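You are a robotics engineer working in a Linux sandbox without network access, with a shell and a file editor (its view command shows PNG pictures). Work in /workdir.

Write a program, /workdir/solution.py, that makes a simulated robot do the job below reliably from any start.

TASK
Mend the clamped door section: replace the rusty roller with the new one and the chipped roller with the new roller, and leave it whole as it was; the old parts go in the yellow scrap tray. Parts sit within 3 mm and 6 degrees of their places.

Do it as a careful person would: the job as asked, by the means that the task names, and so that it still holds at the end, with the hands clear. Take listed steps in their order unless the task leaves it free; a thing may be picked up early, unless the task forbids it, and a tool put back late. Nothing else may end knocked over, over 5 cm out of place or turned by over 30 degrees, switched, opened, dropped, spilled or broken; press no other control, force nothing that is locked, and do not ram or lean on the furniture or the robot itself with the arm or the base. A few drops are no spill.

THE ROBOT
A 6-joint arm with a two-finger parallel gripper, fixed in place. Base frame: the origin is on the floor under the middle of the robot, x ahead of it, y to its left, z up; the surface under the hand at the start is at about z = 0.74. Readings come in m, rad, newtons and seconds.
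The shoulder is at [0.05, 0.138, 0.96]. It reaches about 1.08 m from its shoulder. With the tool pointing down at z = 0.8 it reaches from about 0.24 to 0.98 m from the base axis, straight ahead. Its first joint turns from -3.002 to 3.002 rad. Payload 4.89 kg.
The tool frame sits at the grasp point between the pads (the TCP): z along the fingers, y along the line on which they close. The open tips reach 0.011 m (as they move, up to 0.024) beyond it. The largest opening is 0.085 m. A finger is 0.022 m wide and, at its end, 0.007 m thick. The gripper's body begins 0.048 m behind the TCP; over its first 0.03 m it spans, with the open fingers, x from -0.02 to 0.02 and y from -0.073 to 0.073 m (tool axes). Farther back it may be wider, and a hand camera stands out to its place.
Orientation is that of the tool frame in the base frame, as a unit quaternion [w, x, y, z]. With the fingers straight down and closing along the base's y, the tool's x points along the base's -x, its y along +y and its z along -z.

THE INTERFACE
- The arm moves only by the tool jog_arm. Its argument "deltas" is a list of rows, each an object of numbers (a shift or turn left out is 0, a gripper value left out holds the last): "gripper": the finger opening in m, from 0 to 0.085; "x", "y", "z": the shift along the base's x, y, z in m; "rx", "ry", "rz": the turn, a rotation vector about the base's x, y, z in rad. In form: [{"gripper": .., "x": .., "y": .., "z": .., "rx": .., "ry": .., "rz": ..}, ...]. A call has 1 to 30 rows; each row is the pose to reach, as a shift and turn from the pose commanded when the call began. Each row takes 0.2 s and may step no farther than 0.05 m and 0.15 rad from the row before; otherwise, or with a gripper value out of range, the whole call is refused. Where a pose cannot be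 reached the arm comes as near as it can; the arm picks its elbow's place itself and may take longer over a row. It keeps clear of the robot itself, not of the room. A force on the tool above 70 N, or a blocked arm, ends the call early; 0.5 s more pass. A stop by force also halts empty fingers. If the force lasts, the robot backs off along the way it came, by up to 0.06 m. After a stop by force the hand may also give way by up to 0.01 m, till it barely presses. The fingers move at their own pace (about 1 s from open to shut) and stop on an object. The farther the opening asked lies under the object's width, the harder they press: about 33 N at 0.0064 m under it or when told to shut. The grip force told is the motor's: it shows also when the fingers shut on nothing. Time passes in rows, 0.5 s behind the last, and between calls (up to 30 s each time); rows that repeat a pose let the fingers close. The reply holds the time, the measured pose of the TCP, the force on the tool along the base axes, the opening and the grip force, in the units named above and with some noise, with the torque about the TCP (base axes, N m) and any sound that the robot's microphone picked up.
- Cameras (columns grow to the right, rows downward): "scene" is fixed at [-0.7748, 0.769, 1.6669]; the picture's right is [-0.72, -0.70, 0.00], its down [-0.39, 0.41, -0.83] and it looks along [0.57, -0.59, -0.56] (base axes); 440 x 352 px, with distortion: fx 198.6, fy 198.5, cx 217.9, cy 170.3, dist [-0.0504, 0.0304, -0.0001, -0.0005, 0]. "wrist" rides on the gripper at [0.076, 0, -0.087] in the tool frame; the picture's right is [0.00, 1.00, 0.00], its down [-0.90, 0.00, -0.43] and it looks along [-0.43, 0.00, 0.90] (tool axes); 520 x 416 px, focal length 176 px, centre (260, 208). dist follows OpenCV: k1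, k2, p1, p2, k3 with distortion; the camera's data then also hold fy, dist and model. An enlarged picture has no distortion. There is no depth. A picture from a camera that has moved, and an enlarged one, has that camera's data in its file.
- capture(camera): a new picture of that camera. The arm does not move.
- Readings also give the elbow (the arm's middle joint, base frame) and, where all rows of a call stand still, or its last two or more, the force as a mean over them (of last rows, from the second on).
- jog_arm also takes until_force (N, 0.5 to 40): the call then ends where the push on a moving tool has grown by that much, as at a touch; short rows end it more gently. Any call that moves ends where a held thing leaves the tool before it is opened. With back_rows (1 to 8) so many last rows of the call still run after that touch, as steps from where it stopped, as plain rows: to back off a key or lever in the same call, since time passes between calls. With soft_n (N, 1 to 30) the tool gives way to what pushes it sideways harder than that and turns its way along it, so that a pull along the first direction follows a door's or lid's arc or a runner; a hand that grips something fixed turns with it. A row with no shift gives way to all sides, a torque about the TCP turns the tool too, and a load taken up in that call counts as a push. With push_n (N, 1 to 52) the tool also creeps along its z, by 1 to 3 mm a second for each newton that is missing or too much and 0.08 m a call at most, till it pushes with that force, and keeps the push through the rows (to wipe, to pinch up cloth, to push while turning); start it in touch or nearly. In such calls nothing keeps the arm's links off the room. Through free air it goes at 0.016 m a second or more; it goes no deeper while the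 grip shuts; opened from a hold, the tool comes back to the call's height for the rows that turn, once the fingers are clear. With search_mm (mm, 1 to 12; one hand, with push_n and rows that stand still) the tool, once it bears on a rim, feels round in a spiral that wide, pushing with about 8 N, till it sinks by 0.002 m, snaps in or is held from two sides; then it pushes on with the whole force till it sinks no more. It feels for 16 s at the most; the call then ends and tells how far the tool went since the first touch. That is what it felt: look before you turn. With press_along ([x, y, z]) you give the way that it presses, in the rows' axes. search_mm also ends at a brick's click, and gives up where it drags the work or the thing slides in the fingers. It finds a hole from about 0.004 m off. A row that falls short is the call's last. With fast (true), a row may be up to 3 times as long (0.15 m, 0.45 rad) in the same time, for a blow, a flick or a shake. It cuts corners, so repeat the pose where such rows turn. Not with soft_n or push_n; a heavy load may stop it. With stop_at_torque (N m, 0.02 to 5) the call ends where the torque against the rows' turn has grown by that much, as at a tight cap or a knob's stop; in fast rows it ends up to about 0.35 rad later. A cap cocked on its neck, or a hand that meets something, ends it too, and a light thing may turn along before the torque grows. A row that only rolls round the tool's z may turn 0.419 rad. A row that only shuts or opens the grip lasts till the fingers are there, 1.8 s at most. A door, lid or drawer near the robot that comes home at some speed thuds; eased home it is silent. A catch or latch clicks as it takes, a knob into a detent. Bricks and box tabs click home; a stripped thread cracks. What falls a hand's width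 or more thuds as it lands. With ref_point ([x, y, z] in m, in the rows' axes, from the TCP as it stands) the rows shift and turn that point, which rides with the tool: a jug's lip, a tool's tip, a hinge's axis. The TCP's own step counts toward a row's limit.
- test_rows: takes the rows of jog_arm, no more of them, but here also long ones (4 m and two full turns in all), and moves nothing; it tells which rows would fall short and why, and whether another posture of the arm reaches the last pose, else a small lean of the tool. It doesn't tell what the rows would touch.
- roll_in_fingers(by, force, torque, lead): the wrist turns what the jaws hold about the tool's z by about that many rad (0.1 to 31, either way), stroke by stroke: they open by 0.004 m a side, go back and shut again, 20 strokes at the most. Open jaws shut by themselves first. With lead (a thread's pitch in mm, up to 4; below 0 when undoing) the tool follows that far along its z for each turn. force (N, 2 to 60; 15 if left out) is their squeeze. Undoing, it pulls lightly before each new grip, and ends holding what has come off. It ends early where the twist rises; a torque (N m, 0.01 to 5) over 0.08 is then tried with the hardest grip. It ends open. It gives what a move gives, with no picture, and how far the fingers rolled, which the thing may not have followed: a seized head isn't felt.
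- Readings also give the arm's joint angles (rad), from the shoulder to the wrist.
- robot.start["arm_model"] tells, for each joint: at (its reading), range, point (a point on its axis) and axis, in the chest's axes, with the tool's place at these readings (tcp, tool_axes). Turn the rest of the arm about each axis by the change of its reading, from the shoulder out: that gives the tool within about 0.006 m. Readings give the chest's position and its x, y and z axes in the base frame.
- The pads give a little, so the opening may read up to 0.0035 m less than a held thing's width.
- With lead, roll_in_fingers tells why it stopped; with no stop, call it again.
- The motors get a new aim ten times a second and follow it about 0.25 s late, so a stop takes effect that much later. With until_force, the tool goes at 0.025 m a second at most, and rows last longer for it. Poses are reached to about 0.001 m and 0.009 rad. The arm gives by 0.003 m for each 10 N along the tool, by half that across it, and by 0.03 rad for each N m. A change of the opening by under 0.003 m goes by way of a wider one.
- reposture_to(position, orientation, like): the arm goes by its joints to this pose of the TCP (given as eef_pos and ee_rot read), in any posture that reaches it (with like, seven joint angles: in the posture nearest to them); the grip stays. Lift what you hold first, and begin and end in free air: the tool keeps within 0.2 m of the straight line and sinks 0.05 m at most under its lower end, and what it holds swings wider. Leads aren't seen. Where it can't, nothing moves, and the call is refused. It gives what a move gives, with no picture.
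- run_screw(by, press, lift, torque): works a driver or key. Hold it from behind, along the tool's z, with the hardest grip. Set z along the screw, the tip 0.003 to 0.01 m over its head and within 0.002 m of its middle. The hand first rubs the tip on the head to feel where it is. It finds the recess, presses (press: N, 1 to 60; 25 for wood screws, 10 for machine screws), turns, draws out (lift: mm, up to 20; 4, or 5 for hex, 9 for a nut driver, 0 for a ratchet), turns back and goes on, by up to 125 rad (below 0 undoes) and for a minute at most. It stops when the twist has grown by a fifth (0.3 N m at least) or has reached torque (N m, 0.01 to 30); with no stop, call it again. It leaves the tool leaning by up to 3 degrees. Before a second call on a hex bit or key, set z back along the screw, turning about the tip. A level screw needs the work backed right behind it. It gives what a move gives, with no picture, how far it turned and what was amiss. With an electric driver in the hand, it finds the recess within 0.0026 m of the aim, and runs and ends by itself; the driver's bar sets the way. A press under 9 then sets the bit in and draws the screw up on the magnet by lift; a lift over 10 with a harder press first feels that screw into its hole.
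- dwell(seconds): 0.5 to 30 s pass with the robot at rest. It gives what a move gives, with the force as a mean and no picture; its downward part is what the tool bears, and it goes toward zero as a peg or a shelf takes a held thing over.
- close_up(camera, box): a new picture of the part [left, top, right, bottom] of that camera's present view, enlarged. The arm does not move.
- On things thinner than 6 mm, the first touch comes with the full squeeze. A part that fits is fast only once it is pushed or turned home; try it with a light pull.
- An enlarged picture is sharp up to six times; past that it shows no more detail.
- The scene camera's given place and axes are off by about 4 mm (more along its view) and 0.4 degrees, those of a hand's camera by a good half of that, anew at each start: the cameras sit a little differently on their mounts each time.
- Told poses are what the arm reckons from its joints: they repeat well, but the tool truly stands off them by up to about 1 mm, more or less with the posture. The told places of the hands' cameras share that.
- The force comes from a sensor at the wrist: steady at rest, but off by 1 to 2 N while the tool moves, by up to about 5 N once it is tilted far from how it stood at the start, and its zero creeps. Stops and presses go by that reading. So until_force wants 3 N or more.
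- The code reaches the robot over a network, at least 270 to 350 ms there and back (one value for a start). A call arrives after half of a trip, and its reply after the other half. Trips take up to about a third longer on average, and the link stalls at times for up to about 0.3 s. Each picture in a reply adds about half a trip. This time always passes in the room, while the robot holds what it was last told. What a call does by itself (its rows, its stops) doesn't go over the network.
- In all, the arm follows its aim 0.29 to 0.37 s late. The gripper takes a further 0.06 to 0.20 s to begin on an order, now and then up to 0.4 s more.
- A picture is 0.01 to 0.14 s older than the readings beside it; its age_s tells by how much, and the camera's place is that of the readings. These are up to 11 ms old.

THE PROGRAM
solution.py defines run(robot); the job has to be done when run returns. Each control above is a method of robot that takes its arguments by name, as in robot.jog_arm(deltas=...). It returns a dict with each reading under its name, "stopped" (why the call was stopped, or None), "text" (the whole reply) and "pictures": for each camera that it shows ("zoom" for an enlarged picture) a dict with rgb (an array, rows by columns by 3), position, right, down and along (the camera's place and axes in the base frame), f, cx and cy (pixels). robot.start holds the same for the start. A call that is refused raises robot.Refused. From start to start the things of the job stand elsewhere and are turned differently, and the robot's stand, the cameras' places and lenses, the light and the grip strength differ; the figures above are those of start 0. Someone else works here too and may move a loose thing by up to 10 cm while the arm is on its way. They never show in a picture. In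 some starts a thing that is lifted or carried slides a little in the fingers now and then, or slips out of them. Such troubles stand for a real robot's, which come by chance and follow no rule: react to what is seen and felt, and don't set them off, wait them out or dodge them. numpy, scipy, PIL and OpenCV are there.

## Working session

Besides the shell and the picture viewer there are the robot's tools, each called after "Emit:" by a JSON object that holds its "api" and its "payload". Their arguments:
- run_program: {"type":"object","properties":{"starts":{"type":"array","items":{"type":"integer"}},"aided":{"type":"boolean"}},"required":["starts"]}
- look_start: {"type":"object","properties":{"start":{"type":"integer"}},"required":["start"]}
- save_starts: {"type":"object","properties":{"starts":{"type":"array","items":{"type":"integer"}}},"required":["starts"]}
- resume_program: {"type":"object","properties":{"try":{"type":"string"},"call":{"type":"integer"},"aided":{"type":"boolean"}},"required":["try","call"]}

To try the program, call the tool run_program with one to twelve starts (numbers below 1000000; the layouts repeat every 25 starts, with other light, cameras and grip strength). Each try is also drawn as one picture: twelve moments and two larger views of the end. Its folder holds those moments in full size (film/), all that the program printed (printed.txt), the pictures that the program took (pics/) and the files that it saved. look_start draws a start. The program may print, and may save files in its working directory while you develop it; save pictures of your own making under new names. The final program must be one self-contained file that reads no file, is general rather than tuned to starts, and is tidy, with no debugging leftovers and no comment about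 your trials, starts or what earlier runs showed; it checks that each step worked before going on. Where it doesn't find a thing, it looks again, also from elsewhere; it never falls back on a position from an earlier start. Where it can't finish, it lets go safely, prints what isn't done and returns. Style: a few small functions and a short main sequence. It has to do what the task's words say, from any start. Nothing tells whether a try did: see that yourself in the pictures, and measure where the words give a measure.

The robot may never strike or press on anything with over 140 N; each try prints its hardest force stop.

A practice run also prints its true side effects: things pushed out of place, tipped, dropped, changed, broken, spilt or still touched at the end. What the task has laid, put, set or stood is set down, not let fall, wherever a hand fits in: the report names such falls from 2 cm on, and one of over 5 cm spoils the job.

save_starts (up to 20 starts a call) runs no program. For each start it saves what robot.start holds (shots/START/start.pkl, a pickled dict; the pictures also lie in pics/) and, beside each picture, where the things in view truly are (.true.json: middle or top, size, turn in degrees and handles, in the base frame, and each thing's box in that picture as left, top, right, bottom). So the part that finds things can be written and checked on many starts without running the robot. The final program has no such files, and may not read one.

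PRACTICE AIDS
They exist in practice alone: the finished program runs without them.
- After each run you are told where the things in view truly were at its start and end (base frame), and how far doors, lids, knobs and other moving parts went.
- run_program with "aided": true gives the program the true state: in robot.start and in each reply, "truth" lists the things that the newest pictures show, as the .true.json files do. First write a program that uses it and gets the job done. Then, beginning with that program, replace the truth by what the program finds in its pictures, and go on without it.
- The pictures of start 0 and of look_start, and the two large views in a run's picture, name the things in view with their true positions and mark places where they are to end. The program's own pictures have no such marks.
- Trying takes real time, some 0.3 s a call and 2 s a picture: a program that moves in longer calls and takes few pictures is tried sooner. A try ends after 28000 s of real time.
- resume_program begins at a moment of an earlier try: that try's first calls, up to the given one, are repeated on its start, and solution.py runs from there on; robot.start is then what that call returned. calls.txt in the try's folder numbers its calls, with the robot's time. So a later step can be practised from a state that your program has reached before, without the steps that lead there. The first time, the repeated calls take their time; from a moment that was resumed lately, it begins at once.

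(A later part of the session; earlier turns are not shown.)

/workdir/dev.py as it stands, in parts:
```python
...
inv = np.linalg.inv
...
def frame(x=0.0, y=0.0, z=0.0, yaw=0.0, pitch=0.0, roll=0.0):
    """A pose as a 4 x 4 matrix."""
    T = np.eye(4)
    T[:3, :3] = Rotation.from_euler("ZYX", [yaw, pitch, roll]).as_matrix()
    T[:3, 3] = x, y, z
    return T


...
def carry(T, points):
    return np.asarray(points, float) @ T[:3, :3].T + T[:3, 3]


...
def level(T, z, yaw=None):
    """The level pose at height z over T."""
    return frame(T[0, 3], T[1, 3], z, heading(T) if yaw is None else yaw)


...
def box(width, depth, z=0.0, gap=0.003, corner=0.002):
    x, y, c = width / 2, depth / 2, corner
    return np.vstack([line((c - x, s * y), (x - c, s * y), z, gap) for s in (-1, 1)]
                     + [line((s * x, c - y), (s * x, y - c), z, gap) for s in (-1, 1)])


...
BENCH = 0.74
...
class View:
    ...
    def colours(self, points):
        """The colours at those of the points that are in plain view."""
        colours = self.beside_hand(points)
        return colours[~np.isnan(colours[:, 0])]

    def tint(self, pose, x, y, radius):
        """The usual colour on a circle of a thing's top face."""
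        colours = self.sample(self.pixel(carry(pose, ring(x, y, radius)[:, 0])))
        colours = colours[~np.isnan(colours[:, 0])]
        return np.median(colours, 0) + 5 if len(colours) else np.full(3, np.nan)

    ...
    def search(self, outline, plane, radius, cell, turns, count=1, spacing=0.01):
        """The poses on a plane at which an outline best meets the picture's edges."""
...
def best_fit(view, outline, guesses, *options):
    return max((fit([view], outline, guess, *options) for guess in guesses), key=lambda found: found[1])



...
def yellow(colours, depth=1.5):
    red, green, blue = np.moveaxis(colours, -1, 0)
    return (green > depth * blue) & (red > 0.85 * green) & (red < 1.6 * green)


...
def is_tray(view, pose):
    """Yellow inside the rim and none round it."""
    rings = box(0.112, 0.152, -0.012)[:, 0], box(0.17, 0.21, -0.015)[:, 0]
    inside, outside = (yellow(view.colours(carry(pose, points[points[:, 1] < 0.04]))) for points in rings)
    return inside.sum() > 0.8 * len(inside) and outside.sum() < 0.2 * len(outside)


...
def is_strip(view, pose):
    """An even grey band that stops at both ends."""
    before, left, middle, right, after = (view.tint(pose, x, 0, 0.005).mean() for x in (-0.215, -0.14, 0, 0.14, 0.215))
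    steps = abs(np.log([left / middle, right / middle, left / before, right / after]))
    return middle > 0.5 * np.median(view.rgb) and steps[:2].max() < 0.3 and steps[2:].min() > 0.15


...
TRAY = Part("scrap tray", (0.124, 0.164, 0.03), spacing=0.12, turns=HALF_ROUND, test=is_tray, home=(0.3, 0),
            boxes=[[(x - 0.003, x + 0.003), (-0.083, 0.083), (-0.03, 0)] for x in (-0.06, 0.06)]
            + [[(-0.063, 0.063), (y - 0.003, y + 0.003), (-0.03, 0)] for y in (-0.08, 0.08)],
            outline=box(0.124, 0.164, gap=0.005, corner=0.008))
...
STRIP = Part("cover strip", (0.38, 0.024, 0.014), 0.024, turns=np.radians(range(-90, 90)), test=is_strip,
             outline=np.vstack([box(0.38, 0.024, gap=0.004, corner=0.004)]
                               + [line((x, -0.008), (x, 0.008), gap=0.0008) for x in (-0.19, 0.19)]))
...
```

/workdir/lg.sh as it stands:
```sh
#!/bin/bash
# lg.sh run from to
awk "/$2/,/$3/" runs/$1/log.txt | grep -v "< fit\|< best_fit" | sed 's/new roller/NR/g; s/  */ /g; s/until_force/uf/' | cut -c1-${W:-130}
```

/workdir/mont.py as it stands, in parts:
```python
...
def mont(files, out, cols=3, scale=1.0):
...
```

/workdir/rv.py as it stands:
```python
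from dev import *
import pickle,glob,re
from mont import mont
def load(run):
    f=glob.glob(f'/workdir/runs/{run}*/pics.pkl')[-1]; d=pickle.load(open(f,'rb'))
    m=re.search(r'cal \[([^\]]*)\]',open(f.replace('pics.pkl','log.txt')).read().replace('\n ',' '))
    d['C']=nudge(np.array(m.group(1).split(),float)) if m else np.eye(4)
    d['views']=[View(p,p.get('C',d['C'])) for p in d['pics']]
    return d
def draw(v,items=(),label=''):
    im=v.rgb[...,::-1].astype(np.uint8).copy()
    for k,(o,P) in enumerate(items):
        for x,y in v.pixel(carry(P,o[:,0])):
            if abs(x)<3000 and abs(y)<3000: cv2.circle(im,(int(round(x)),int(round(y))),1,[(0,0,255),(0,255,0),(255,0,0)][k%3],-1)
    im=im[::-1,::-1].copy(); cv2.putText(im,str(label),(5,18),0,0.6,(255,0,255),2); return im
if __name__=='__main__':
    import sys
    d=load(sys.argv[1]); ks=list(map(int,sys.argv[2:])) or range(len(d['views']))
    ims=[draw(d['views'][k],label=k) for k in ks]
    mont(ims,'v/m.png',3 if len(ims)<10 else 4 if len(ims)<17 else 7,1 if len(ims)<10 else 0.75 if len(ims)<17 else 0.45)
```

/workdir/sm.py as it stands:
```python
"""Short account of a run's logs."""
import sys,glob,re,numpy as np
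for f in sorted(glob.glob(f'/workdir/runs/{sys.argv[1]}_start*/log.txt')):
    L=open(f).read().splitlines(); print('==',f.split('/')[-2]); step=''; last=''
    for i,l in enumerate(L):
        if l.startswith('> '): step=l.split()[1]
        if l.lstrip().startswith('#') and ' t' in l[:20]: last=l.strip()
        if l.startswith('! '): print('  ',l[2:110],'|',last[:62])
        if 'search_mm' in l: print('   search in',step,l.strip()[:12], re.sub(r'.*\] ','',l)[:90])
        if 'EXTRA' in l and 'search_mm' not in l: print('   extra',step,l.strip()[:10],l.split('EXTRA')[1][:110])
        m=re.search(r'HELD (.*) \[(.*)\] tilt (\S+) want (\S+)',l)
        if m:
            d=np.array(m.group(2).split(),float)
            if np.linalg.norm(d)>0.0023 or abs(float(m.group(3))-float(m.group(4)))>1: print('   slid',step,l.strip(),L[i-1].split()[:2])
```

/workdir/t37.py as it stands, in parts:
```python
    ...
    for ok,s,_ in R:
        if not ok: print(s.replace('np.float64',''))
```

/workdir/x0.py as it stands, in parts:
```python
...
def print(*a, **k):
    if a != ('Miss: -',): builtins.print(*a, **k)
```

Emit:
{"api": "run_program", "payload": {"starts": [201,203,207,209,200,186], "aided": true}}

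```text
start 201: the program ran to its end; ended at 617 s after 258 calls; force stops 0; side effects: none; picture: runs/045_start201/film.png
truly, at the start (base frame, m): new roller middle [0.464, 0.772, 0.749], turned 149.0 degrees; new roller middle [0.564, 0.753, 0.749], turned -135.0 degrees; cover strip middle [0.64, 0.541, 0.799], turned -45.0 degrees; rusty roller middle [0.516, 0.65, 0.777], turned -45.0 degrees; yellow scrap tray top [0.944, 0.396, 0.744], turned -50.0 degrees; rusty roller wheel middle [0.506, 0.641, 0.777], turned to 0.0 degrees (shut 0.0, open 360.0)
truly, at the end (base frame, m): new roller middle [0.75, 0.417, 0.777], turned -45.0 degrees; new roller middle [0.516, 0.65, 0.777], turned -45.0 degrees; cover strip middle [0.64, 0.541, 0.799], turned -45.0 degrees; rusty roller middle [0.964, 0.413, 0.753], turned -50.0 degrees; chipped roller middle [0.92, 0.376, 0.753], turned -50.0 degrees; yellow scrap tray top [0.944, 0.396, 0.744], turned -50.0 degrees; new roller wheel middle [0.507, 0.64, 0.777], turned to -44.6 degrees (shut 0.0, open 360.0); leaflet middle [0.817, 0.766, 0.875], turned -51.0 degrees; end block middle [0.326, 0.885, 0.752], turned -42.0 degrees; grease tub middle [0.516, 0.997, 0.775], turned -33.0 degrees; new roller wheel middle [0.74, 0.407, 0.777], turned to 8.6 degrees (shut 0.0, open 360.0); axle cap middle [0.343, 0.951, 0.747], turned -45.0 degrees
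truly, parts that move: rusty roller wheel turns from 0 (shut) to 360 (open) degrees: 0 at the start, 0 to 0 on the way, -0 at the end; chipped roller wheel turns from 0 (shut) to 360 (open) degrees: 0 at the start, 0 to 0 on the way, 0 at the end; new roller wheel turns from 0 (shut) to 360 (open) degrees: 0 at the start, 0 to 0 on the way, 0 at the end; new roller wheel turns from 0 (shut) to 360 (open) degrees: 0 at the start, 0 to 0 on the way, 0 at the end; new roller wheel turns from 0 (shut) to 360 (open) degrees: 0 at the start, -44.9 to 8.7 on the way, -44.6 at the end; new roller wheel turns from 0 (shut) to 360 (open) degrees: -44.6 at the start, -44.6 to -44.6 on the way, -44.6 at the end; new roller wheel turns from 0 (shut) to 360 (open) degrees: 3.9 at the start, 3.9 to 3.9 on the way, 3.9 at the end; new roller wheel turns from 0 (shut) to 360 (open) degrees: 3.9 at the start, 3.9 to 3.9 on the way, 3.9 at the end
Miss: the new roller is not where it was
The door section is mended.

start 203: the program ran to its end; ended at 1117 s after 421 calls; force stops 0; side effects: none; picture: runs/045_start203/film.png
truly, at the start (base frame, m): new roller middle [0.537, 0.772, 0.749], turned -79.0 degrees; new roller middle [0.436, 0.483, 0.749], turned 179.0 degrees; cover strip middle [0.605, 0.576, 0.799], turned -45.0 degrees; rusty roller middle [0.48, 0.686, 0.777], turned -45.0 degrees; chipped roller middle [0.714, 0.452, 0.777], turned -45.0 degrees; yellow scrap tray top [0.763, 0.297, 0.744], turned -17.0 degrees
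truly, at the end (base frame, m): new roller middle [0.537, 0.772, 0.749], turned -79.0 degrees; cover strip middle [0.542, 0.498, 0.747], turned -46.0 degrees; yellow scrap tray top [0.763, 0.297, 0.744], turned -17.0 degrees; side plate middle [0.156, 0.941, 0.751], turned -45.0 degrees; flanged bush middle [0.151, 1.049, 0.747], turned -45.0 degrees; grooved wheel middle [0.204, 1.01, 0.746], turned -45.0 degrees; sweeper brush middle [0.219, 1.082, 0.751], turned -49.0 degrees; spacer ring middle [0.243, 0.957, 0.744], turned -45.0 degrees; knurled nut middle [0.273, 1.034, 0.746], turned -45.0 degrees; end block middle [0.29, 0.92, 0.752], turned -42.0 degrees; axle cap middle [0.308, 0.986, 0.747], turned -45.0 degrees; leaflet middle [0.211, 1.343, 0.873], turned -45.0 degrees; grease tub middle [0.481, 1.032, 0.775], turned -33.0 degrees
truly, parts that move: chipped roller wheel turns from 0 (shut) to 360 (open) degrees: 0 at the start, 0 to 0 on the way, 0 at the end; rusty roller wheel turns from 0 (shut) to 360 (open) degrees: 0 at the start, 0 to 0 on the way, 0 at the end; new roller wheel turns from 0 (shut) to 360 (open) degrees: 0 at the start, 0 to 0 on the way, 0 at the end; new roller wheel turns from 0 (shut) to 360 (open) degrees: 0 at the start, 0 to 0 on the way, 0 at the end; new roller wheel turns from 0 (shut) to 360 (open) degrees: 0 at the start, 0 to 0 on the way, 0 at the end
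Miss: the cover strip slipped out of the fingers
Miss: no cover strip was found
Miss: no cover strip was found
Miss: no cover strip was found
Miss: no cover strip was found
Miss: no cover strip was found
Miss: no cover strip was found
Miss: no cover strip was found
Miss: no cover strip was found
Miss: no cover strip was found
Not done: take off the cover strip; draw the rusty roller's rivet; put the rusty roller in the tray; slide a new roller in; push its rivet home; draw the chipped roller's rivet; put the chipped roller in the tray; slide a new roller in; push its rivet home; put the cover strip back

start 207: the program ran to its end; ended at 364 s after 187 calls; force stops 0; side effects: none; picture: runs/045_start207/film.png
truly, at the start (base frame, m): new roller middle [0.637, 0.699, 0.749], turned 26.0 degrees; new roller middle [0.573, 0.448, 0.749], turned -21.0 degrees; cover strip middle [0.746, 0.435, 0.799], turned -45.0 degrees; rusty roller middle [0.622, 0.544, 0.777], turned -45.0 degrees; chipped roller middle [0.855, 0.311, 0.777], turned -45.0 degrees; yellow scrap tray top [0.964, 0.204, 0.744], turned -54.0 degrees; new roller wheel middle [0.568, 0.436, 0.749], turned to 0.0 degrees (shut 0.0, open 360.0); chipped roller wheel middle [0.846, 0.301, 0.777], turned to 0.0 degrees (shut 0.0, open 360.0)
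truly, at the end (base frame, m): new roller middle [0.637, 0.699, 0.749], turned 26.0 degrees; new roller middle [0.573, 0.448, 0.749], turned -21.0 degrees; push rivet middle [0.863, 0.318, 0.784], turned -45.0 degrees; cover strip middle [0.584, 0.273, 0.747], turned -45.0 degrees; rusty roller middle [0.989, 0.222, 0.753], turned -54.0 degrees; chipped roller middle [0.855, 0.311, 0.777], turned -45.0 degrees; yellow scrap tray top [0.964, 0.204, 0.744], turned -54.0 degrees; rusty roller wheel middle [0.978, 0.214, 0.753], turned to 0.0 degrees (shut 0.0, open 360.0); yellow scrap tray middle [0.964, 0.204, 0.755], turned -54.0 degrees; chipped roller wheel middle [0.846, 0.301, 0.777], turned to 0.0 degrees (shut 0.0, open 360.0)
truly, parts that move: new roller wheel turns from 0 (shut) to 360 (open) degrees: 0 at the start, 0 to 0 on the way, 0 at the end; chipped roller wheel turns from 0 (shut) to 360 (open) degrees: 0 at the start, 0 to 0 on the way, 0 at the end; rusty roller wheel turns from 0 (shut) to 360 (open) degrees: 0 at the start, 0 to 0 on the way, 0 at the end; new roller wheel turns from 0 (shut) to 360 (open) degrees: 0 at the start, 0 to 0 on the way, 0 at the end; new roller wheel turns from 0 (shut) to 360 (open) degrees: 0 at the start, 0 to 0 on the way, 0 at the end
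Miss: the rivet slipped out of the fingers
Miss: no scrap tray was found
Miss: there is no room for the fingers at the rusty roller
Miss: there is no room for the fingers at the rusty roller
Miss: there is no room for the fingers at the rusty roller
Miss: there is no room for the fingers at the rusty roller
Miss: there is no room for the fingers at the rusty roller
Miss: there is no room for the fingers at the rusty roller
Miss: there is no room for the fingers at the rusty roller
Miss: there is no room for the fingers at the rusty roller
Miss: there is no room for the fingers at the rusty roller
Not done: put the rusty roller in the tray; slide a new roller in; push its rivet home; draw the chipped roller's rivet; put the chipped roller in the tray; slide a new roller in; push its rivet home; put the cover strip back

start 209: the program ran to its end; ended at 378 s after 181 calls; force stops 0; side effects: none; picture: runs/045_start209/film.png
truly, at the start (base frame, m): new roller middle [0.4, 0.931, 0.749], turned -40.0 degrees; new roller middle [0.484, 0.788, 0.749], turned 47.0 degrees; cover strip middle [0.605, 0.576, 0.799], turned -45.0 degrees; rusty roller middle [0.48, 0.686, 0.777], turned -45.0 degrees; chipped roller middle [0.714, 0.452, 0.777], turned -45.0 degrees; yellow scrap tray top [0.849, 0.288, 0.744], turned -65.0 degrees
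truly, at the end (base frame, m): new roller middle [0.4, 0.931, 0.749], turned -40.0 degrees; push rivet middle [0.488, 0.693, 0.784], turned -45.0 degrees; push rivet middle [0.721, 0.46, 0.784], turned -45.0 degrees; cover strip middle [0.575, 0.547, 0.747], turned -45.0 degrees; rusty roller middle [0.481, 0.686, 0.777], turned -45.0 degrees; chipped roller middle [0.714, 0.452, 0.777], turned -45.0 degrees; yellow scrap tray top [0.849, 0.288, 0.744], turned -65.0 degrees; rusty roller wheel middle [0.471, 0.676, 0.777], turned to 0.0 degrees (shut 0.0, open 360.0); chipped roller wheel middle [0.704, 0.443, 0.777], turned to -0.2 degrees (shut 0.0, open 360.0); leaflet middle [0.83, 0.759, 0.875], turned -48.0 degrees
truly, parts that move: chipped roller wheel turns from 0 (shut) to 360 (open) degrees: 0 at the start, -0.2 to 0 on the way, -0.2 at the end; rusty roller wheel turns from 0 (shut) to 360 (open) degrees: 0 at the start, 0 to 0 on the way, 0 at the end; new roller wheel turns from 0 (shut) to 360 (open) degrees: 0 at the start, 0 to 0 on the way, 0 at the end; new roller wheel turns from 0 (shut) to 360 (open) degrees: 0 at the start, 0 to 0 on the way, 0 at the end; new roller wheel turns from 0 (shut) to 360 (open) degrees: 0 at the start, 0 to 0 on the way, 0 at the end
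Miss: the cover strip slipped out of the fingers
Miss: the fingers met something on their way to the cover strip
Miss: the fingers met something on their way to the cover strip
Miss: the fingers met something on their way to the cover strip
Miss: the fingers met something on their way to the cover strip
Miss: the fingers met something on their way to the cover strip
Miss: the fingers met something on their way to the cover strip
Miss: the fingers met something on their way to the cover strip
Miss: the fingers met something on their way to the cover strip
Miss: the fingers met something on their way to the cover strip
Not done: take off the cover strip; draw the rusty roller's rivet; put the rusty roller in the tray; slide a new roller in; push its rivet home; draw the chipped roller's rivet; put the chipped roller in the tray; slide a new roller in; push its rivet home; put the cover strip back

start 200: the program ran to its end; ended at 567 s after 252 calls; force stops 0; side effects: none; picture: runs/045_start200/film.png
truly, at the start (base frame, m): new roller middle [0.463, 0.593, 0.749], turned -2.0 degrees; new roller middle [0.496, 0.736, 0.749], turned 108.0 degrees; cover strip middle [0.675, 0.506, 0.799], turned -45.0 degrees; rusty roller middle [0.551, 0.615, 0.777], turned -45.0 degrees; yellow scrap tray top [0.966, 0.304, 0.744], turned -31.0 degrees
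truly, at the end (base frame, m): new roller middle [0.785, 0.382, 0.777], turned -45.0 degrees; new roller middle [0.552, 0.615, 0.777], turned -45.0 degrees; cover strip middle [0.675, 0.506, 0.799], turned -45.0 degrees; rusty roller middle [0.979, 0.326, 0.753], turned -31.0 degrees; chipped roller middle [0.949, 0.277, 0.753], turned -31.0 degrees; yellow scrap tray top [0.966, 0.304, 0.744], turned -31.0 degrees; new roller wheel middle [0.775, 0.372, 0.777], turned to -3.2 degrees (shut 0.0, open 360.0); chipped roller wheel middle [0.942, 0.266, 0.753], turned to -0.0 degrees (shut 0.0, open 360.0); rusty roller wheel middle [0.972, 0.314, 0.753], turned to 0.1 degrees (shut 0.0, open 360.0); yellow scrap tray middle [0.966, 0.304, 0.755], turned -31.0 degrees; leaflet middle [0.744, 0.737, 0.875], turned -46.0 degrees; new roller wheel middle [0.542, 0.605, 0.777], turned to 0.8 degrees (shut 0.0, open 360.0)
truly, parts that move: chipped roller wheel turns from 0 (shut) to 360 (open) degrees: 0 at the start, 0 to 0 on the way, -0 at the end; rusty roller wheel turns from 0 (shut) to 360 (open) degrees: 0 at the start, 0 to 0.1 on the way, 0.1 at the end; new roller wheel turns from 0 (shut) to 360 (open) degrees: 0 at the start, -4.5 to 0 on the way, -3.2 at the end; new roller wheel turns from 0 (shut) to 360 (open) degrees: 0 at the start, 0 to 0 on the way, 0 at the end; new roller wheel turns from 0 (shut) to 360 (open) degrees: 0 at the start, 0 to 0 on the way, 0 at the end; new roller wheel turns from 0 (shut) to 360 (open) degrees: 0.5 at the start, 0.5 to 0.5 on the way, 0.5 at the end; new roller wheel turns from 0 (shut) to 360 (open) degrees: 0.5 at the start, 0.5 to 0.5 on the way, 0.5 at the end; new roller wheel turns from 0 (shut) to 360 (open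) degrees: 0.5 at the start, 0.5 to 0.5 on the way, 0.5 at the end
The door section is mended.

start 186: the program ran to its end; ended at 574 s after 245 calls; force stops 0; side effects: none; picture: runs/045_start186/film.png
truly, at the start (base frame, m): new roller middle [0.716, -0.117, 0.749], turned 15.0 degrees; new roller middle [0.823, -0.049, 0.749], turned 77.0 degrees; cover strip middle [0.585, -0.32, 0.799], turned -90.0 degrees; rusty roller middle [0.574, -0.155, 0.777], turned -90.0 degrees; chipped roller middle [0.574, -0.485, 0.777], turned -90.0 degrees; yellow scrap tray top [0.515, -0.673, 0.744], turned -115.0 degrees; end block middle [0.606, 0.145, 0.752], turned -87.0 degrees; spacer ring middle [0.598, 0.205, 0.744], turned -90.0 degrees; axle cap middle [0.665, 0.18, 0.747], turned -90.0 degrees; side plate middle [0.526, 0.255, 0.751], turned -90.0 degrees; plate rest middle [0.526, 0.255, 0.745], turned -90.0 degrees; grooved wheel middle [0.608, 0.27, 0.746], turned -90.0 degrees; knurled nut middle [0.674, 0.238, 0.746], turned -90.0 degrees; rusty roller wheel middle [0.561, -0.155, 0.777], turned to 0.0 degrees (shut 0.0, open 360.0); grease tub middle [0.82, 0.09, 0.775], turned -78.0 degrees; sweeper brush middle [0.67, 0.31, 0.751], turned -94.0 degrees
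truly, at the end (base frame, m): new roller middle [0.575, -0.156, 0.777], turned -90.0 degrees; new roller middle [0.574, -0.486, 0.777], turned -90.0 degrees; cover strip middle [0.585, -0.32, 0.799], turned -90.0 degrees; rusty roller middle [0.543, -0.688, 0.753], turned -115.0 degrees; chipped roller middle [0.486, -0.661, 0.753], turned -115.0 degrees; yellow scrap tray top [0.515, -0.673, 0.744], turned -115.0 degrees; new roller wheel middle [0.561, -0.486, 0.777], turned to 14.3 degrees (shut 0.0, open 360.0); rusty roller wheel middle [0.531, -0.682, 0.753], turned to 0.0 degrees (shut 0.0, open 360.0); chipped roller wheel middle [0.473, -0.655, 0.753], turned to 0.0 degrees (shut 0.0, open 360.0); yellow scrap tray middle [0.515, -0.673, 0.755], turned -115.0 degrees; leaflet middle [0.885, -0.403, 0.875], turned -84.0 degrees; new roller wheel middle [0.561, -0.156, 0.777], turned to 13.0 degrees (shut 0.0, open 360.0)
truly, parts that move: rusty roller wheel turns from 0 (shut) to 360 (open) degrees: 0 at the start, 0 to 0 on the way, 0 at the end; chipped roller wheel turns from 0 (shut) to 360 (open) degrees: 0 at the start, 0 to 0 on the way, 0 at the end; new roller wheel turns from 0 (shut) to 360 (open) degrees: 0 at the start, -0.1 to 14.7 on the way, 14.3 at the end; new roller wheel turns from 0 (shut) to 360 (open) degrees: 0 at the start, 0 to 0 on the way, 0 at the end; new roller wheel turns from 0 (shut) to 360 (open) degrees: 0 at the start, 0 to 0 on the way, 0 at the end; new roller wheel turns from 0 (shut) to 360 (open) degrees: 13 at the start, 13 to 13 on the way, 13 at the end; new roller wheel turns from 0 (shut) to 360 (open) degrees: 14.3 at the start, 14.3 to 14.3 on the way, 14.3 at the end
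The door section is mended.
```

```bash
cd /workdir && python3 sm.py 045 | cut -c1-170 | awk '!s[substr($0,1,50)]++'; ./lg.sh 045_start203 "> park_strip" "! park_strip" | head -40; echo; ./lg.sh 045_start209 "> park_strip" "! park_strip" | head -60
```

```text
== 045_start186
== 045_start200
== 045_start201
   slid insert_roller HELD new roller [ 0.0093 -0.0036 -0.0001] tilt 0 want 0 ['#94', 'pic20']
   insert_roller Miss('the new roller is not where it was') | #175 t418 jog 3 (-0.2893 0.0447 0.7996 y14.7) lean0 F(0.5 0.1 
   slid insert_roller HELD new roller [ 0.0002  0.0004 -0.0013] tilt 7 want 0 ['#199', 'pic38']
== 045_start203
   park_strip Miss('the cover strip slipped out of the fingers') | #27 t62 jog 14 (0.0202 -0.1705 0.8516 y90.1) lean0 F(-0.1 0.4 
   park_strip Miss('no cover strip was found') | #70 t177 jog 5 (-0.5002 0.0039 1.0403 y0.2) lean34 F(-0.9 1.8 
== 045_start207
   park_rivet Miss('the rivet slipped out of the fingers') | #40 t92 jog 8 (-0.2960 -0.1300 0.8671 y0.2) lean0 F(0.8 -0.1 -
   scrap_roller Miss('no scrap tray was found') | #131 t275 jog 5 (-0.5002 0.0856 1.0400 y-0.2) lean23 F(-0.7 -0
   scrap_roller Miss('there is no room for the fingers at the rusty roller') | #146 t304 jog 2 (0.3225 -0.0660 1.0403 y0.1) lean17 F(-0.4 0.3
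== 045_start209
   park_strip Miss('the fingers met something on their way to the cover strip') | #44 t92 jog 22 until_force=6 (-0.0008 -0.0683 0.7761 y90.5) le
> park_strip
 > take_strip
 > take cover strip(-0.0000 0.0000 0.8060 y0.0) rel[0. 0. 0.012]lean0
 #21 t46 jog 14 (0.0003 -0.0002 0.8779 y90.2) lean1 F(-0.1 0.0 0.4) w0.0381 
 #22 t48 jog 2 (0.0002 -0.0002 0.8780 y90.2) lean0 F(-0.0 -0.1 0.3) w0.0381 
 #23 t53 jog 22 uf=6 (0.0003 0.0002 0.8182 y90.1) lean0 F(-0.4 -0.4 0.5) w0.0381 
 #24 t55 jog 3 (0.0003 0.0003 0.8183 y90.1) lean0 F(-0.1 1.1 0.4) w0.0240 
 #25 t58 jog 8 uf=35 (0.0001 0.0003 0.8376 y90.1) lean0 F(0.1 -0.6 -0.8) w0.0240 heard: pop 
 > set_down (0.0300 -0.2500 0.7540 y-0.0)
 #26 t59 jog 2 (0.0004 -0.0000 0.8522 y90.1) lean0 F(0.1 -0.4 -1.0) w0.0240 
 #27 t62 jog 14 (0.0202 -0.1705 0.8516 y90.1) lean0 F(-0.1 0.4 -0.6) w0.0000 stopped in row 11: the held thing left the tool; 
 ! set_down Miss('the cover strip slipped out of the fingers')
! park_strip Miss('the cover strip slipped out of the fingers')
> park_strip
 > take_strip
 > measure cover strip (0.0199 -0.1705 0.7540 y0.1)
 #29 t66 jog 3 (0.0201 -0.1681 0.8923 y90.1) lean0 F(-0.0 -0.3 -0.4) w0.0141 
 #30 t70 jog 14 (0.2003 -0.1677 0.8541 y0.0) lean0 F(-0.5 -0.1 0.2) w0.0141 
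 #31 pic9
 #32 t73 jog 10 (-0.1607 -0.1685 0.8545 y0.0) lean0 F(0.4 -0.2 0.4) w0.0141 
 #33 pic10
 ! measure Miss('the cover strip does not lie as it should')
 > locate cover strip(0.0199 -0.1705 0.8393 y0.1)
 #34 t76 jog 2 (-0.1602 -0.1681 0.8926 y0.0) lean0 F(0.1 -0.3 -0.1) w0.0141 
 #35 t78 jog 7 (0.0199 -0.1680 1.0408 y0.0) lean0 F(-0.4 0.0 -0.1) w0.0141 
 #36 pic11
 #37 t82 jog 6 (0.0195 0.0019 1.0401 y0.0) lean0 F(-0.3 -0.3 0.0) w0.0141 
 #38 pic12
 #39 t87 jog 10 (-0.3251 -0.0580 1.0405 y0.0) lean0 F(0.3 -0.1 0.2) w0.0141 
 #40 pic13
 #41 t91 jog 10 (0.0002 -0.1781 1.0404 y0.0) lean0 F(-0.6 -0.1 -0.2) w0.0141 
 #42 pic14
 #43 t96 jog 8 (0.0002 0.0631 1.0404 y0.1) lean11 F(-0.6 0.4 0.1) w0.0141 
 #44 pic15
 #45 t101 jog 12 (0.3301 -0.1791 1.0403 y0.1) lean0 F(-0.4 -0.1 0.3) w0.0141 
 #46 pic16
 #47 t108 jog 18 (-0.3302 -0.1794 1.0397 y0.0) lean0 F(-0.1 -0.1 0.1) w0.0141 
 #48 pic17
 #49 t114 jog 19 (0.3304 0.0321 1.0403 y-0.1) lean17 F(-0.7 0.7 0.1) w0.0141 
 #50 pic18

> park_strip
 > take_strip
 > take cover strip(-0.0000 0.0000 0.8060 y0.0) rel[0. 0. 0.012]lean0
 #21 t43 jog 14 (-0.0000 -0.0002 0.8783 y90.1) lean0 F(0.4 1.0 -0.2) w0.0384 
 #22 t44 jog 2 (-0.0000 -0.0002 0.8785 y90.0) lean0 F(0.4 0.5 0.0) w0.0384 
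 #23 t49 jog 22 uf=6 (-0.0001 0.0005 0.8183 y90.0) lean0 F(0.3 0.7 0.1) w0.0384 
 #24 t52 jog 3 (-0.0001 0.0005 0.8184 y90.0) lean0 F(0.4 0.6 0.3) w0.0240 
 #25 t54 jog 8 uf=35 (-0.0001 0.0006 0.8377 y90.0) lean0 F(1.0 0.8 -0.9) w0.0240 heard: pop 
 > set_down (-0.0000 -0.2300 0.7540 y-0.0)
 #26 t55 jog 2 (-0.0002 0.0005 0.8524 y90.0) lean0 F(0.2 0.6 -0.6) w0.0076 
 #27 t56 jog 13 (0.0000 0.0006 0.8518 y90.0) lean0 F(0.1 0.6 0.2) w0.0000 stopped in row 1: the held thing left the tool; 
 ! set_down Miss('the cover strip slipped out of the fingers')
! park_strip Miss('the cover strip slipped out of the fingers')
> park_strip
 > take_strip
 > measure cover strip (0.0001 0.0006 0.8060 y-0.0)
 #29 t60 jog 3 (-0.0001 0.0002 0.8929 y90.0) lean0 F(0.4 0.6 -0.5) w0.0140 
 #30 t64 jog 17 (-0.1799 0.0006 0.9059 y0.2) lean0 F(0.8 1.4 0.3) w0.0140 
 #31 pic9
 #32 t67 jog 11 (0.1802 0.0005 0.9061 y0.2) lean0 F(-0.0 0.4 -0.1) w0.0140 
 #33 pic10
 ! measure Miss('the cover strip does not lie as it should')
 > locate cover strip(0.0001 0.0006 0.8394 y-0.0)
 #34 t71 jog 7 (0.0001 0.0004 1.0405 y0.2) lean0 F(0.6 0.6 -0.7) w0.0140 
 #35 pic11
 #36 t74 jog 3 (-0.0005 -0.0445 1.0395 y-0.3) lean0 F(-0.1 0.5 -0.3) w0.0140 
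 #37 pic12
 < locate cover strip(-0.0006 -0.0435 0.7540 y0.4)
 > measure cover strip (-0.0006 -0.0435 0.7540 y0.4)
 #38 t78 jog 8 (0.1793 -0.0426 0.8542 y0.2) lean0 F(-0.2 1.1 -0.3) w0.0140 
 #39 pic13 push ri(0.1639 -0.0001 0.7840 y0.0)t0 chipped(0.1646 -0.0107 0.7770 y0.0)t0
 #40 t81 jog 10 (-0.1808 -0.0443 0.8541 y0.2) lean0 F(0.6 1.0 0.0) w0.0140 
 #41 pic14 push ri(-0.1657 -0.0002 0.7840 y0.0)t0 rusty r(-0.1656 -0.0101 0.7770 y0.0)t0
 ! measure Miss('the cover strip does not lie as it should')
 > lay_strip_flat
 > take cover strip(-0.0006 -0.0680 0.7540 y0.4) rel[0. 0. 0.012]lean0
 #42 t86 jog 17 (-0.0007 -0.0676 0.8520 y90.6) lean0 F(0.1 0.6 0.0) w0.0520 
 #43 t88 jog 2 (-0.0007 -0.0683 0.8264 y90.6) lean0 F(-0.1 0.7 -0.3) w0.0520 
 #44 t92 jog 22 uf=6 (-0.0008 -0.0683 0.7761 y90.5) lean0 F(-0.0 0.6 1.3) w0.0520 stopped in row 20: the force on the tool changed
 ! take Miss('the fingers met something on their way to the cover strip')
 ! lay_strip_flat Miss('the fingers met something on their way to the cover strip')
 ! take_strip Miss('the fingers met something on their way to the cover strip')
! park_strip Miss('the fingers met something on their way to the cover strip')
> park_strip
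 > take_strip
 > measure cover strip (-0.0006 -0.0680 0.7540 y0.4)
 #47 t97 jog 3 (-0.0007 -0.0682 0.8922 y90.5) lean0 F(-0.0 0.6 -0.7) w0.0660 
 #48 t102 jog 17 (-0.1805 -0.0688 0.8534 y0.6) lean0 F(0.4 0.6 0.3) w0.0660 
 #49 pic15 rusty r(-0.1656 -0.0101 0.7770 y0.0)t0
 #50 t105 jog 10 (0.1799 -0.0665 0.8536 y0.0) lean0 F(-0.2 1.2 -0.6) w0.0660 
 #51 pic16 chipped(0.1646 -0.0107 0.7770 y0.0)t0
 ! measure Miss('the cover strip does not lie as it should')
 > locate cover strip(-0.0006 -0.0680 0.7540 y0.4)
 #52 t107 jog 2 (0.1797 -0.0667 0.8922 y0.0) lean0 F(0.6 0.6 0.3) w0.0660 
 #53 t109 jog 7 (-0.0005 -0.0679 1.0398 y-0.1) lean0 F(1.2 1.3 0.0) w0.0660 
 #54 pic17
 < locate cover strip(-0.0006 -0.0435 0.7540 y0.4)
 > measure cover strip (-0.0006 -0.0435 0.7540 y0.4)
 #55 t114 jog 8 (-0.1803 -0.0445 0.8539 y0.4) lean0 F(0.1 0.7 0.3) w0.0660 
 #56 pic18 push ri(-0.1657 -0.0002 0.7840 y0.0)t0 rusty r(-0.1656 -0.0101 0.7770 y0.0)t0
```

```bash
cd /workdir && cat > t35.py <<'E'
from t31 import *
ims=[]
for run,ks in (('045_start203',(11,12,14)),('045_start209',(12,13,14))):
    a=load(run)
    for k in ks:
        ims.append(draw(a['views'][k],label=k))
        print(run,k,[(t['tilt'],np.round(carry(inv(a['D']),t['centre']),4),t['yaw']) for t in a['pics'][k]['truth'] if t['name']=='cover strip'])
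mont(ims,'v/m.png',3,1)
E
python3 t35.py; ./lg.sh 045_start207 "> scrap_roller" "! scrap_roller" | head -36 | tail -22
```

```text
045_start203 11 [(0, array([ 0.0108, -0.0995,  0.747 ]), -46.0)]
045_start203 12 [(0, array([ 0.0108, -0.0995,  0.747 ]), -46.0)]
045_start203 14 [(0, array([ 0.0108, -0.0995,  0.747 ]), -46.0)]
045_start209 12 [(180, array([-0.0016, -0.044 ,  0.747 ]), -45.0)]
045_start209 13 [(180, array([-0.0016, -0.044 ,  0.747 ]), -45.0)]
045_start209 14 [(180, array([-0.0016, -0.044 ,  0.747 ]), -45.0)]
 #70 t158 jog 3 (-0.1648 -0.0340 0.7920 y0.3) lean0 F(0.2 -0.4 3.4) w0.0519 
 #71 t162 jog 17 uf=35 (-0.1649 -0.0788 0.7916 y0.3) lean0 F(-0.1 -0.8 0.2) w0.0519 
 #72 t164 jog 6 (-0.1653 -0.1536 0.8519 y0.3) lean0 F(0.4 -0.1 -1.1) w0.0519 
 #73 t169 jog 22 (0.2608 -0.1537 0.8519 y-7.9) lean8 F(-0.0 -0.3 -0.8) w0.0519 
 #74 t171 jog 4 (0.3190 -0.1542 0.8521 y-9.1) lean9 F(-0.1 -0.2 -0.9) w0.0519 
 #75 t174 jog 9 (0.3186 -0.0030 0.8520 y-9.1) lean9 F(0.2 -0.1 -0.7) w0.0519 
 #76 t175 jog 2 (0.3187 -0.0028 0.8476 y-9.1) lean9 F(-0.6 0.0 -0.4) w0.0519 
 #77 pic16 rusty r(0.3226 0.0218 0.8370 y-9.0)t9 yellow (0.3170 -0.0093 0.7550 y-9.0)t0
 HELD rusty roller [ 0. -0.0005 0.0002] tilt 9 want 9
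 > set_down (0.3226 0.0208 0.7661 y-9.2)
 #78 t177 jog 2 (0.3187 -0.0030 0.8521 y-9.1) lean9 F(0.2 -0.2 -1.7) w0.0519 
 #79 t178 jog 2 (0.3187 -0.0030 0.8521 y-9.1) lean9 F(0.1 -0.3 -1.7) w0.0519 
 #80 t180 jog 4 (0.3184 -0.0031 0.7929 y-9.0) lean8 F(-0.1 0.1 -0.4) w0.0519 
 #81 pic17 rusty r(0.3226 0.0218 0.7820 y-9.0)t9 yellow (0.3170 -0.0093 0.7550 y-9.0)t0
 HELD rusty roller [ 0.0002 -0.0001 -0. ] tilt 9 want 9
 #82 t185 jog 22 uf=3 (0.3185 -0.0031 0.7676 y-9.0) lean8 F(0.2 -0.1 0.6) w0.0519 stopped in row 19: the force on the tool changed
 #83 t187 jog 3 (0.3184 -0.0031 0.7677 y-9.0) lean8 F(-0.3 -0.3 0.5) w0.0664 
 #84 t188 jog 2 (0.3180 -0.0054 0.7873 y-9.0) lean8 F(0.5 -0.4 -0.2) w0.0664 
 #85 t190 jog 3 (0.3179 -0.0054 0.8523 y-9.0) lean8 F(0.3 -0.1 -0.7) w0.0664 
 > locate scrap tray(0.3179 -0.0088 0.7700 y-9.2)
 #86 t191 jog 2 (0.3183 -0.0052 0.8922 y-9.0) lean8 F(-0.0 -0.1 0.0) w0.0664 
 #87 t193 jog 5 (0.3178 -0.0632 1.0405 y-0.1) lean11 F(-0.1 -0.4 -0.4) w0.0664 
```

View /workdir/v/m.png

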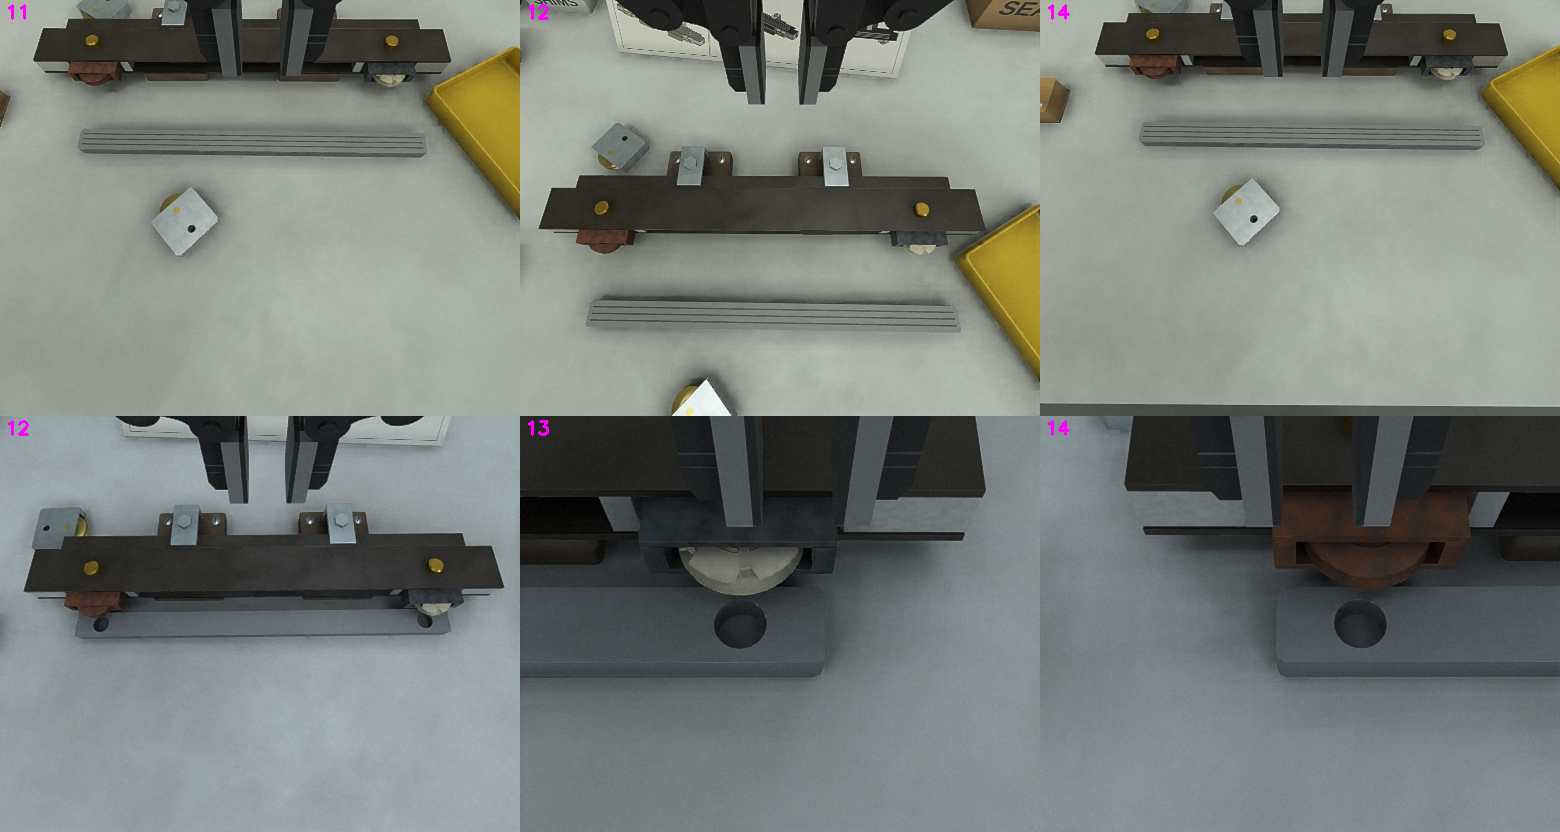

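```bash
cd /workdir && cat > t48.py <<'E'
from t31 import *
a=load('045_start203'); D=a['D']; part=STRIP
for k,y in ((11,-0.17),(14,-0.18)):
    v=a['views'][k]; near=level(D@frame(0.02,y),BENCH+0.014)
    for g in v.search(part.outline,near,0.12,part.cell,part.turns,3,part.spacing):
        T,s=best_fit(v,part.outline,[g@frame(y=j*part.cell) for j in (0,-2,2)],0.006)
        print(k,np.round((inv(D)@T)[:2,3],4),round(s,2),is_strip(v,T),[round(float(v.tint(T,x,0,0.005).mean())) for x in (-0.215,-0.14,0,0.14,0.215)],np.median(v.rgb))
a=load('045_start207'); D=a['D']; part=TRAY; ims=[]
for k in (15,18,19,20):
    v=a['views'][k]; near=level(D@frame(0.3179,-0.0088),BENCH+0.03); items=[]
    for g in v.search(part.outline,near,0.22,part.cell,part.turns,3,part.spacing):
        T,s=best_fit(v,part.outline,[g@frame(y=j*part.cell) for j in (0,-2,2)],0.006)
        rings = box(0.112, 0.152, -0.012)[:, 0], box(0.17, 0.21, -0.015)[:, 0]
        print(k,np.round((inv(D)@T)[:2,3],4),round(s,2),is_tray(v,T),[yellow(v.colours(carry(T, p[p[:, 1] < 0.04]))).mean().round(2) for p in rings]); items.append((part.outline,T))
    ims.append(draw(v,items[:1],k))
mont(ims,'v/m.png',2,1)
E
python3 t48.py 2>&1 | sed 's/np.float64//g' | grep -v -i warn
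```

```text
11 [ 0.0125 -0.1041] 0.97 False [164, 119, 124, 125, 132] 154.0
11 [ 0.0495 -0.16  ] 0.4 False [160, 148, 169, 127, 113] 154.0
Traceback (most recent call last):
  File "/workdir/t48.py", line 7, in <module>
    print(k,np.round((inv(D)@T)[:2,3],4),round(s,2),is_strip(v,T),[round(float(v.tint(T,x,0,0.005).mean())) for x in (-0.215,-0.14,0,0.14,0.215)],np.median(v.rgb))
                                                                   ~~~~~^^^^^^^^^^^^^^^^^^^^^^^^^^^^^^^^^^^
ValueError: cannot convert float NaN to integer
```

View /workdir/v/m.png

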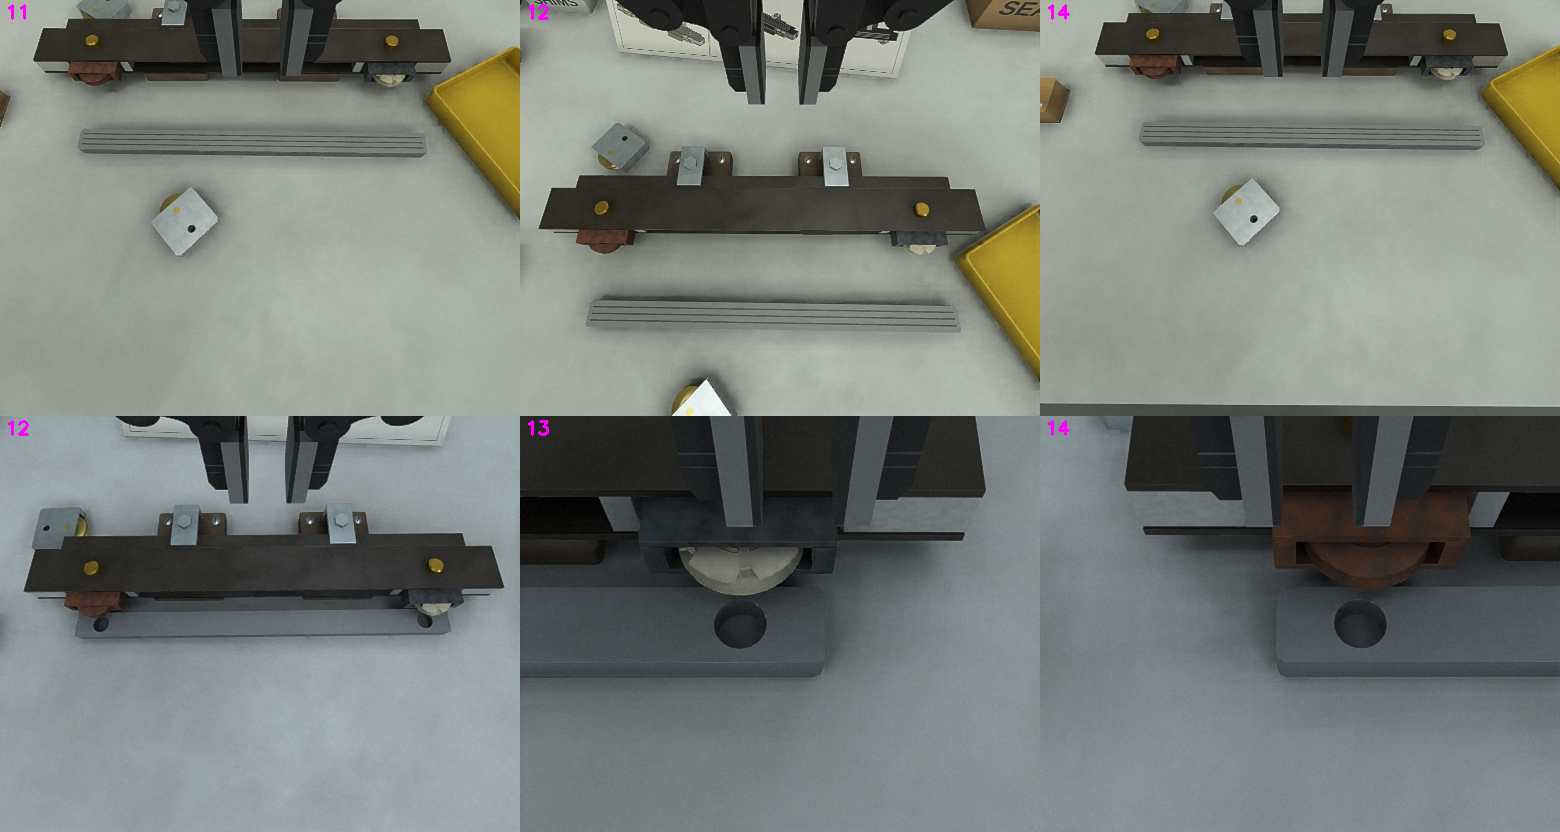

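```bash
cd /workdir && sed -i '2,7d' t48.py && python3 t48.py 2>&1 | sed 's/np.float64//g' | grep -v -i "warn\|ret = "
```

```text
15 [ 0.3179 -0.0088] 1.0 True [(1.0), (0.0)]
15 [0.1739 0.0121] 0.55 False [(0.0), (0.42)]
15 [0.1521 0.0972] 0.61 False [(0.03), (0.04)]
18 [ 0.3177 -0.009 ] 1.0 True [(1.0), (0.0)]
18 [0.174  0.0137] 0.55 False [(0.03), (0.43)]
18 [ 0.156  -0.0895] 0.51 False [(0.0), (0.02)]
19 [ 0.3176 -0.0088] 1.0 True [(1.0), (0.0)]
19 [0.1757 0.0163] 0.59 False [(0.26), (0.47)]
19 [ 0.4418 -0.0185] 0.46 False [(0.0), (0.3)]
20 [ 0.3116 -0.0066] 0.88 True [(1.0), (0.0)]
20 [0.1689 0.015 ] 0.59 False [(0.0), (0.4)]
20 [ 0.4412 -0.0271] 0.74 False [(0.79), (0.65)]
```

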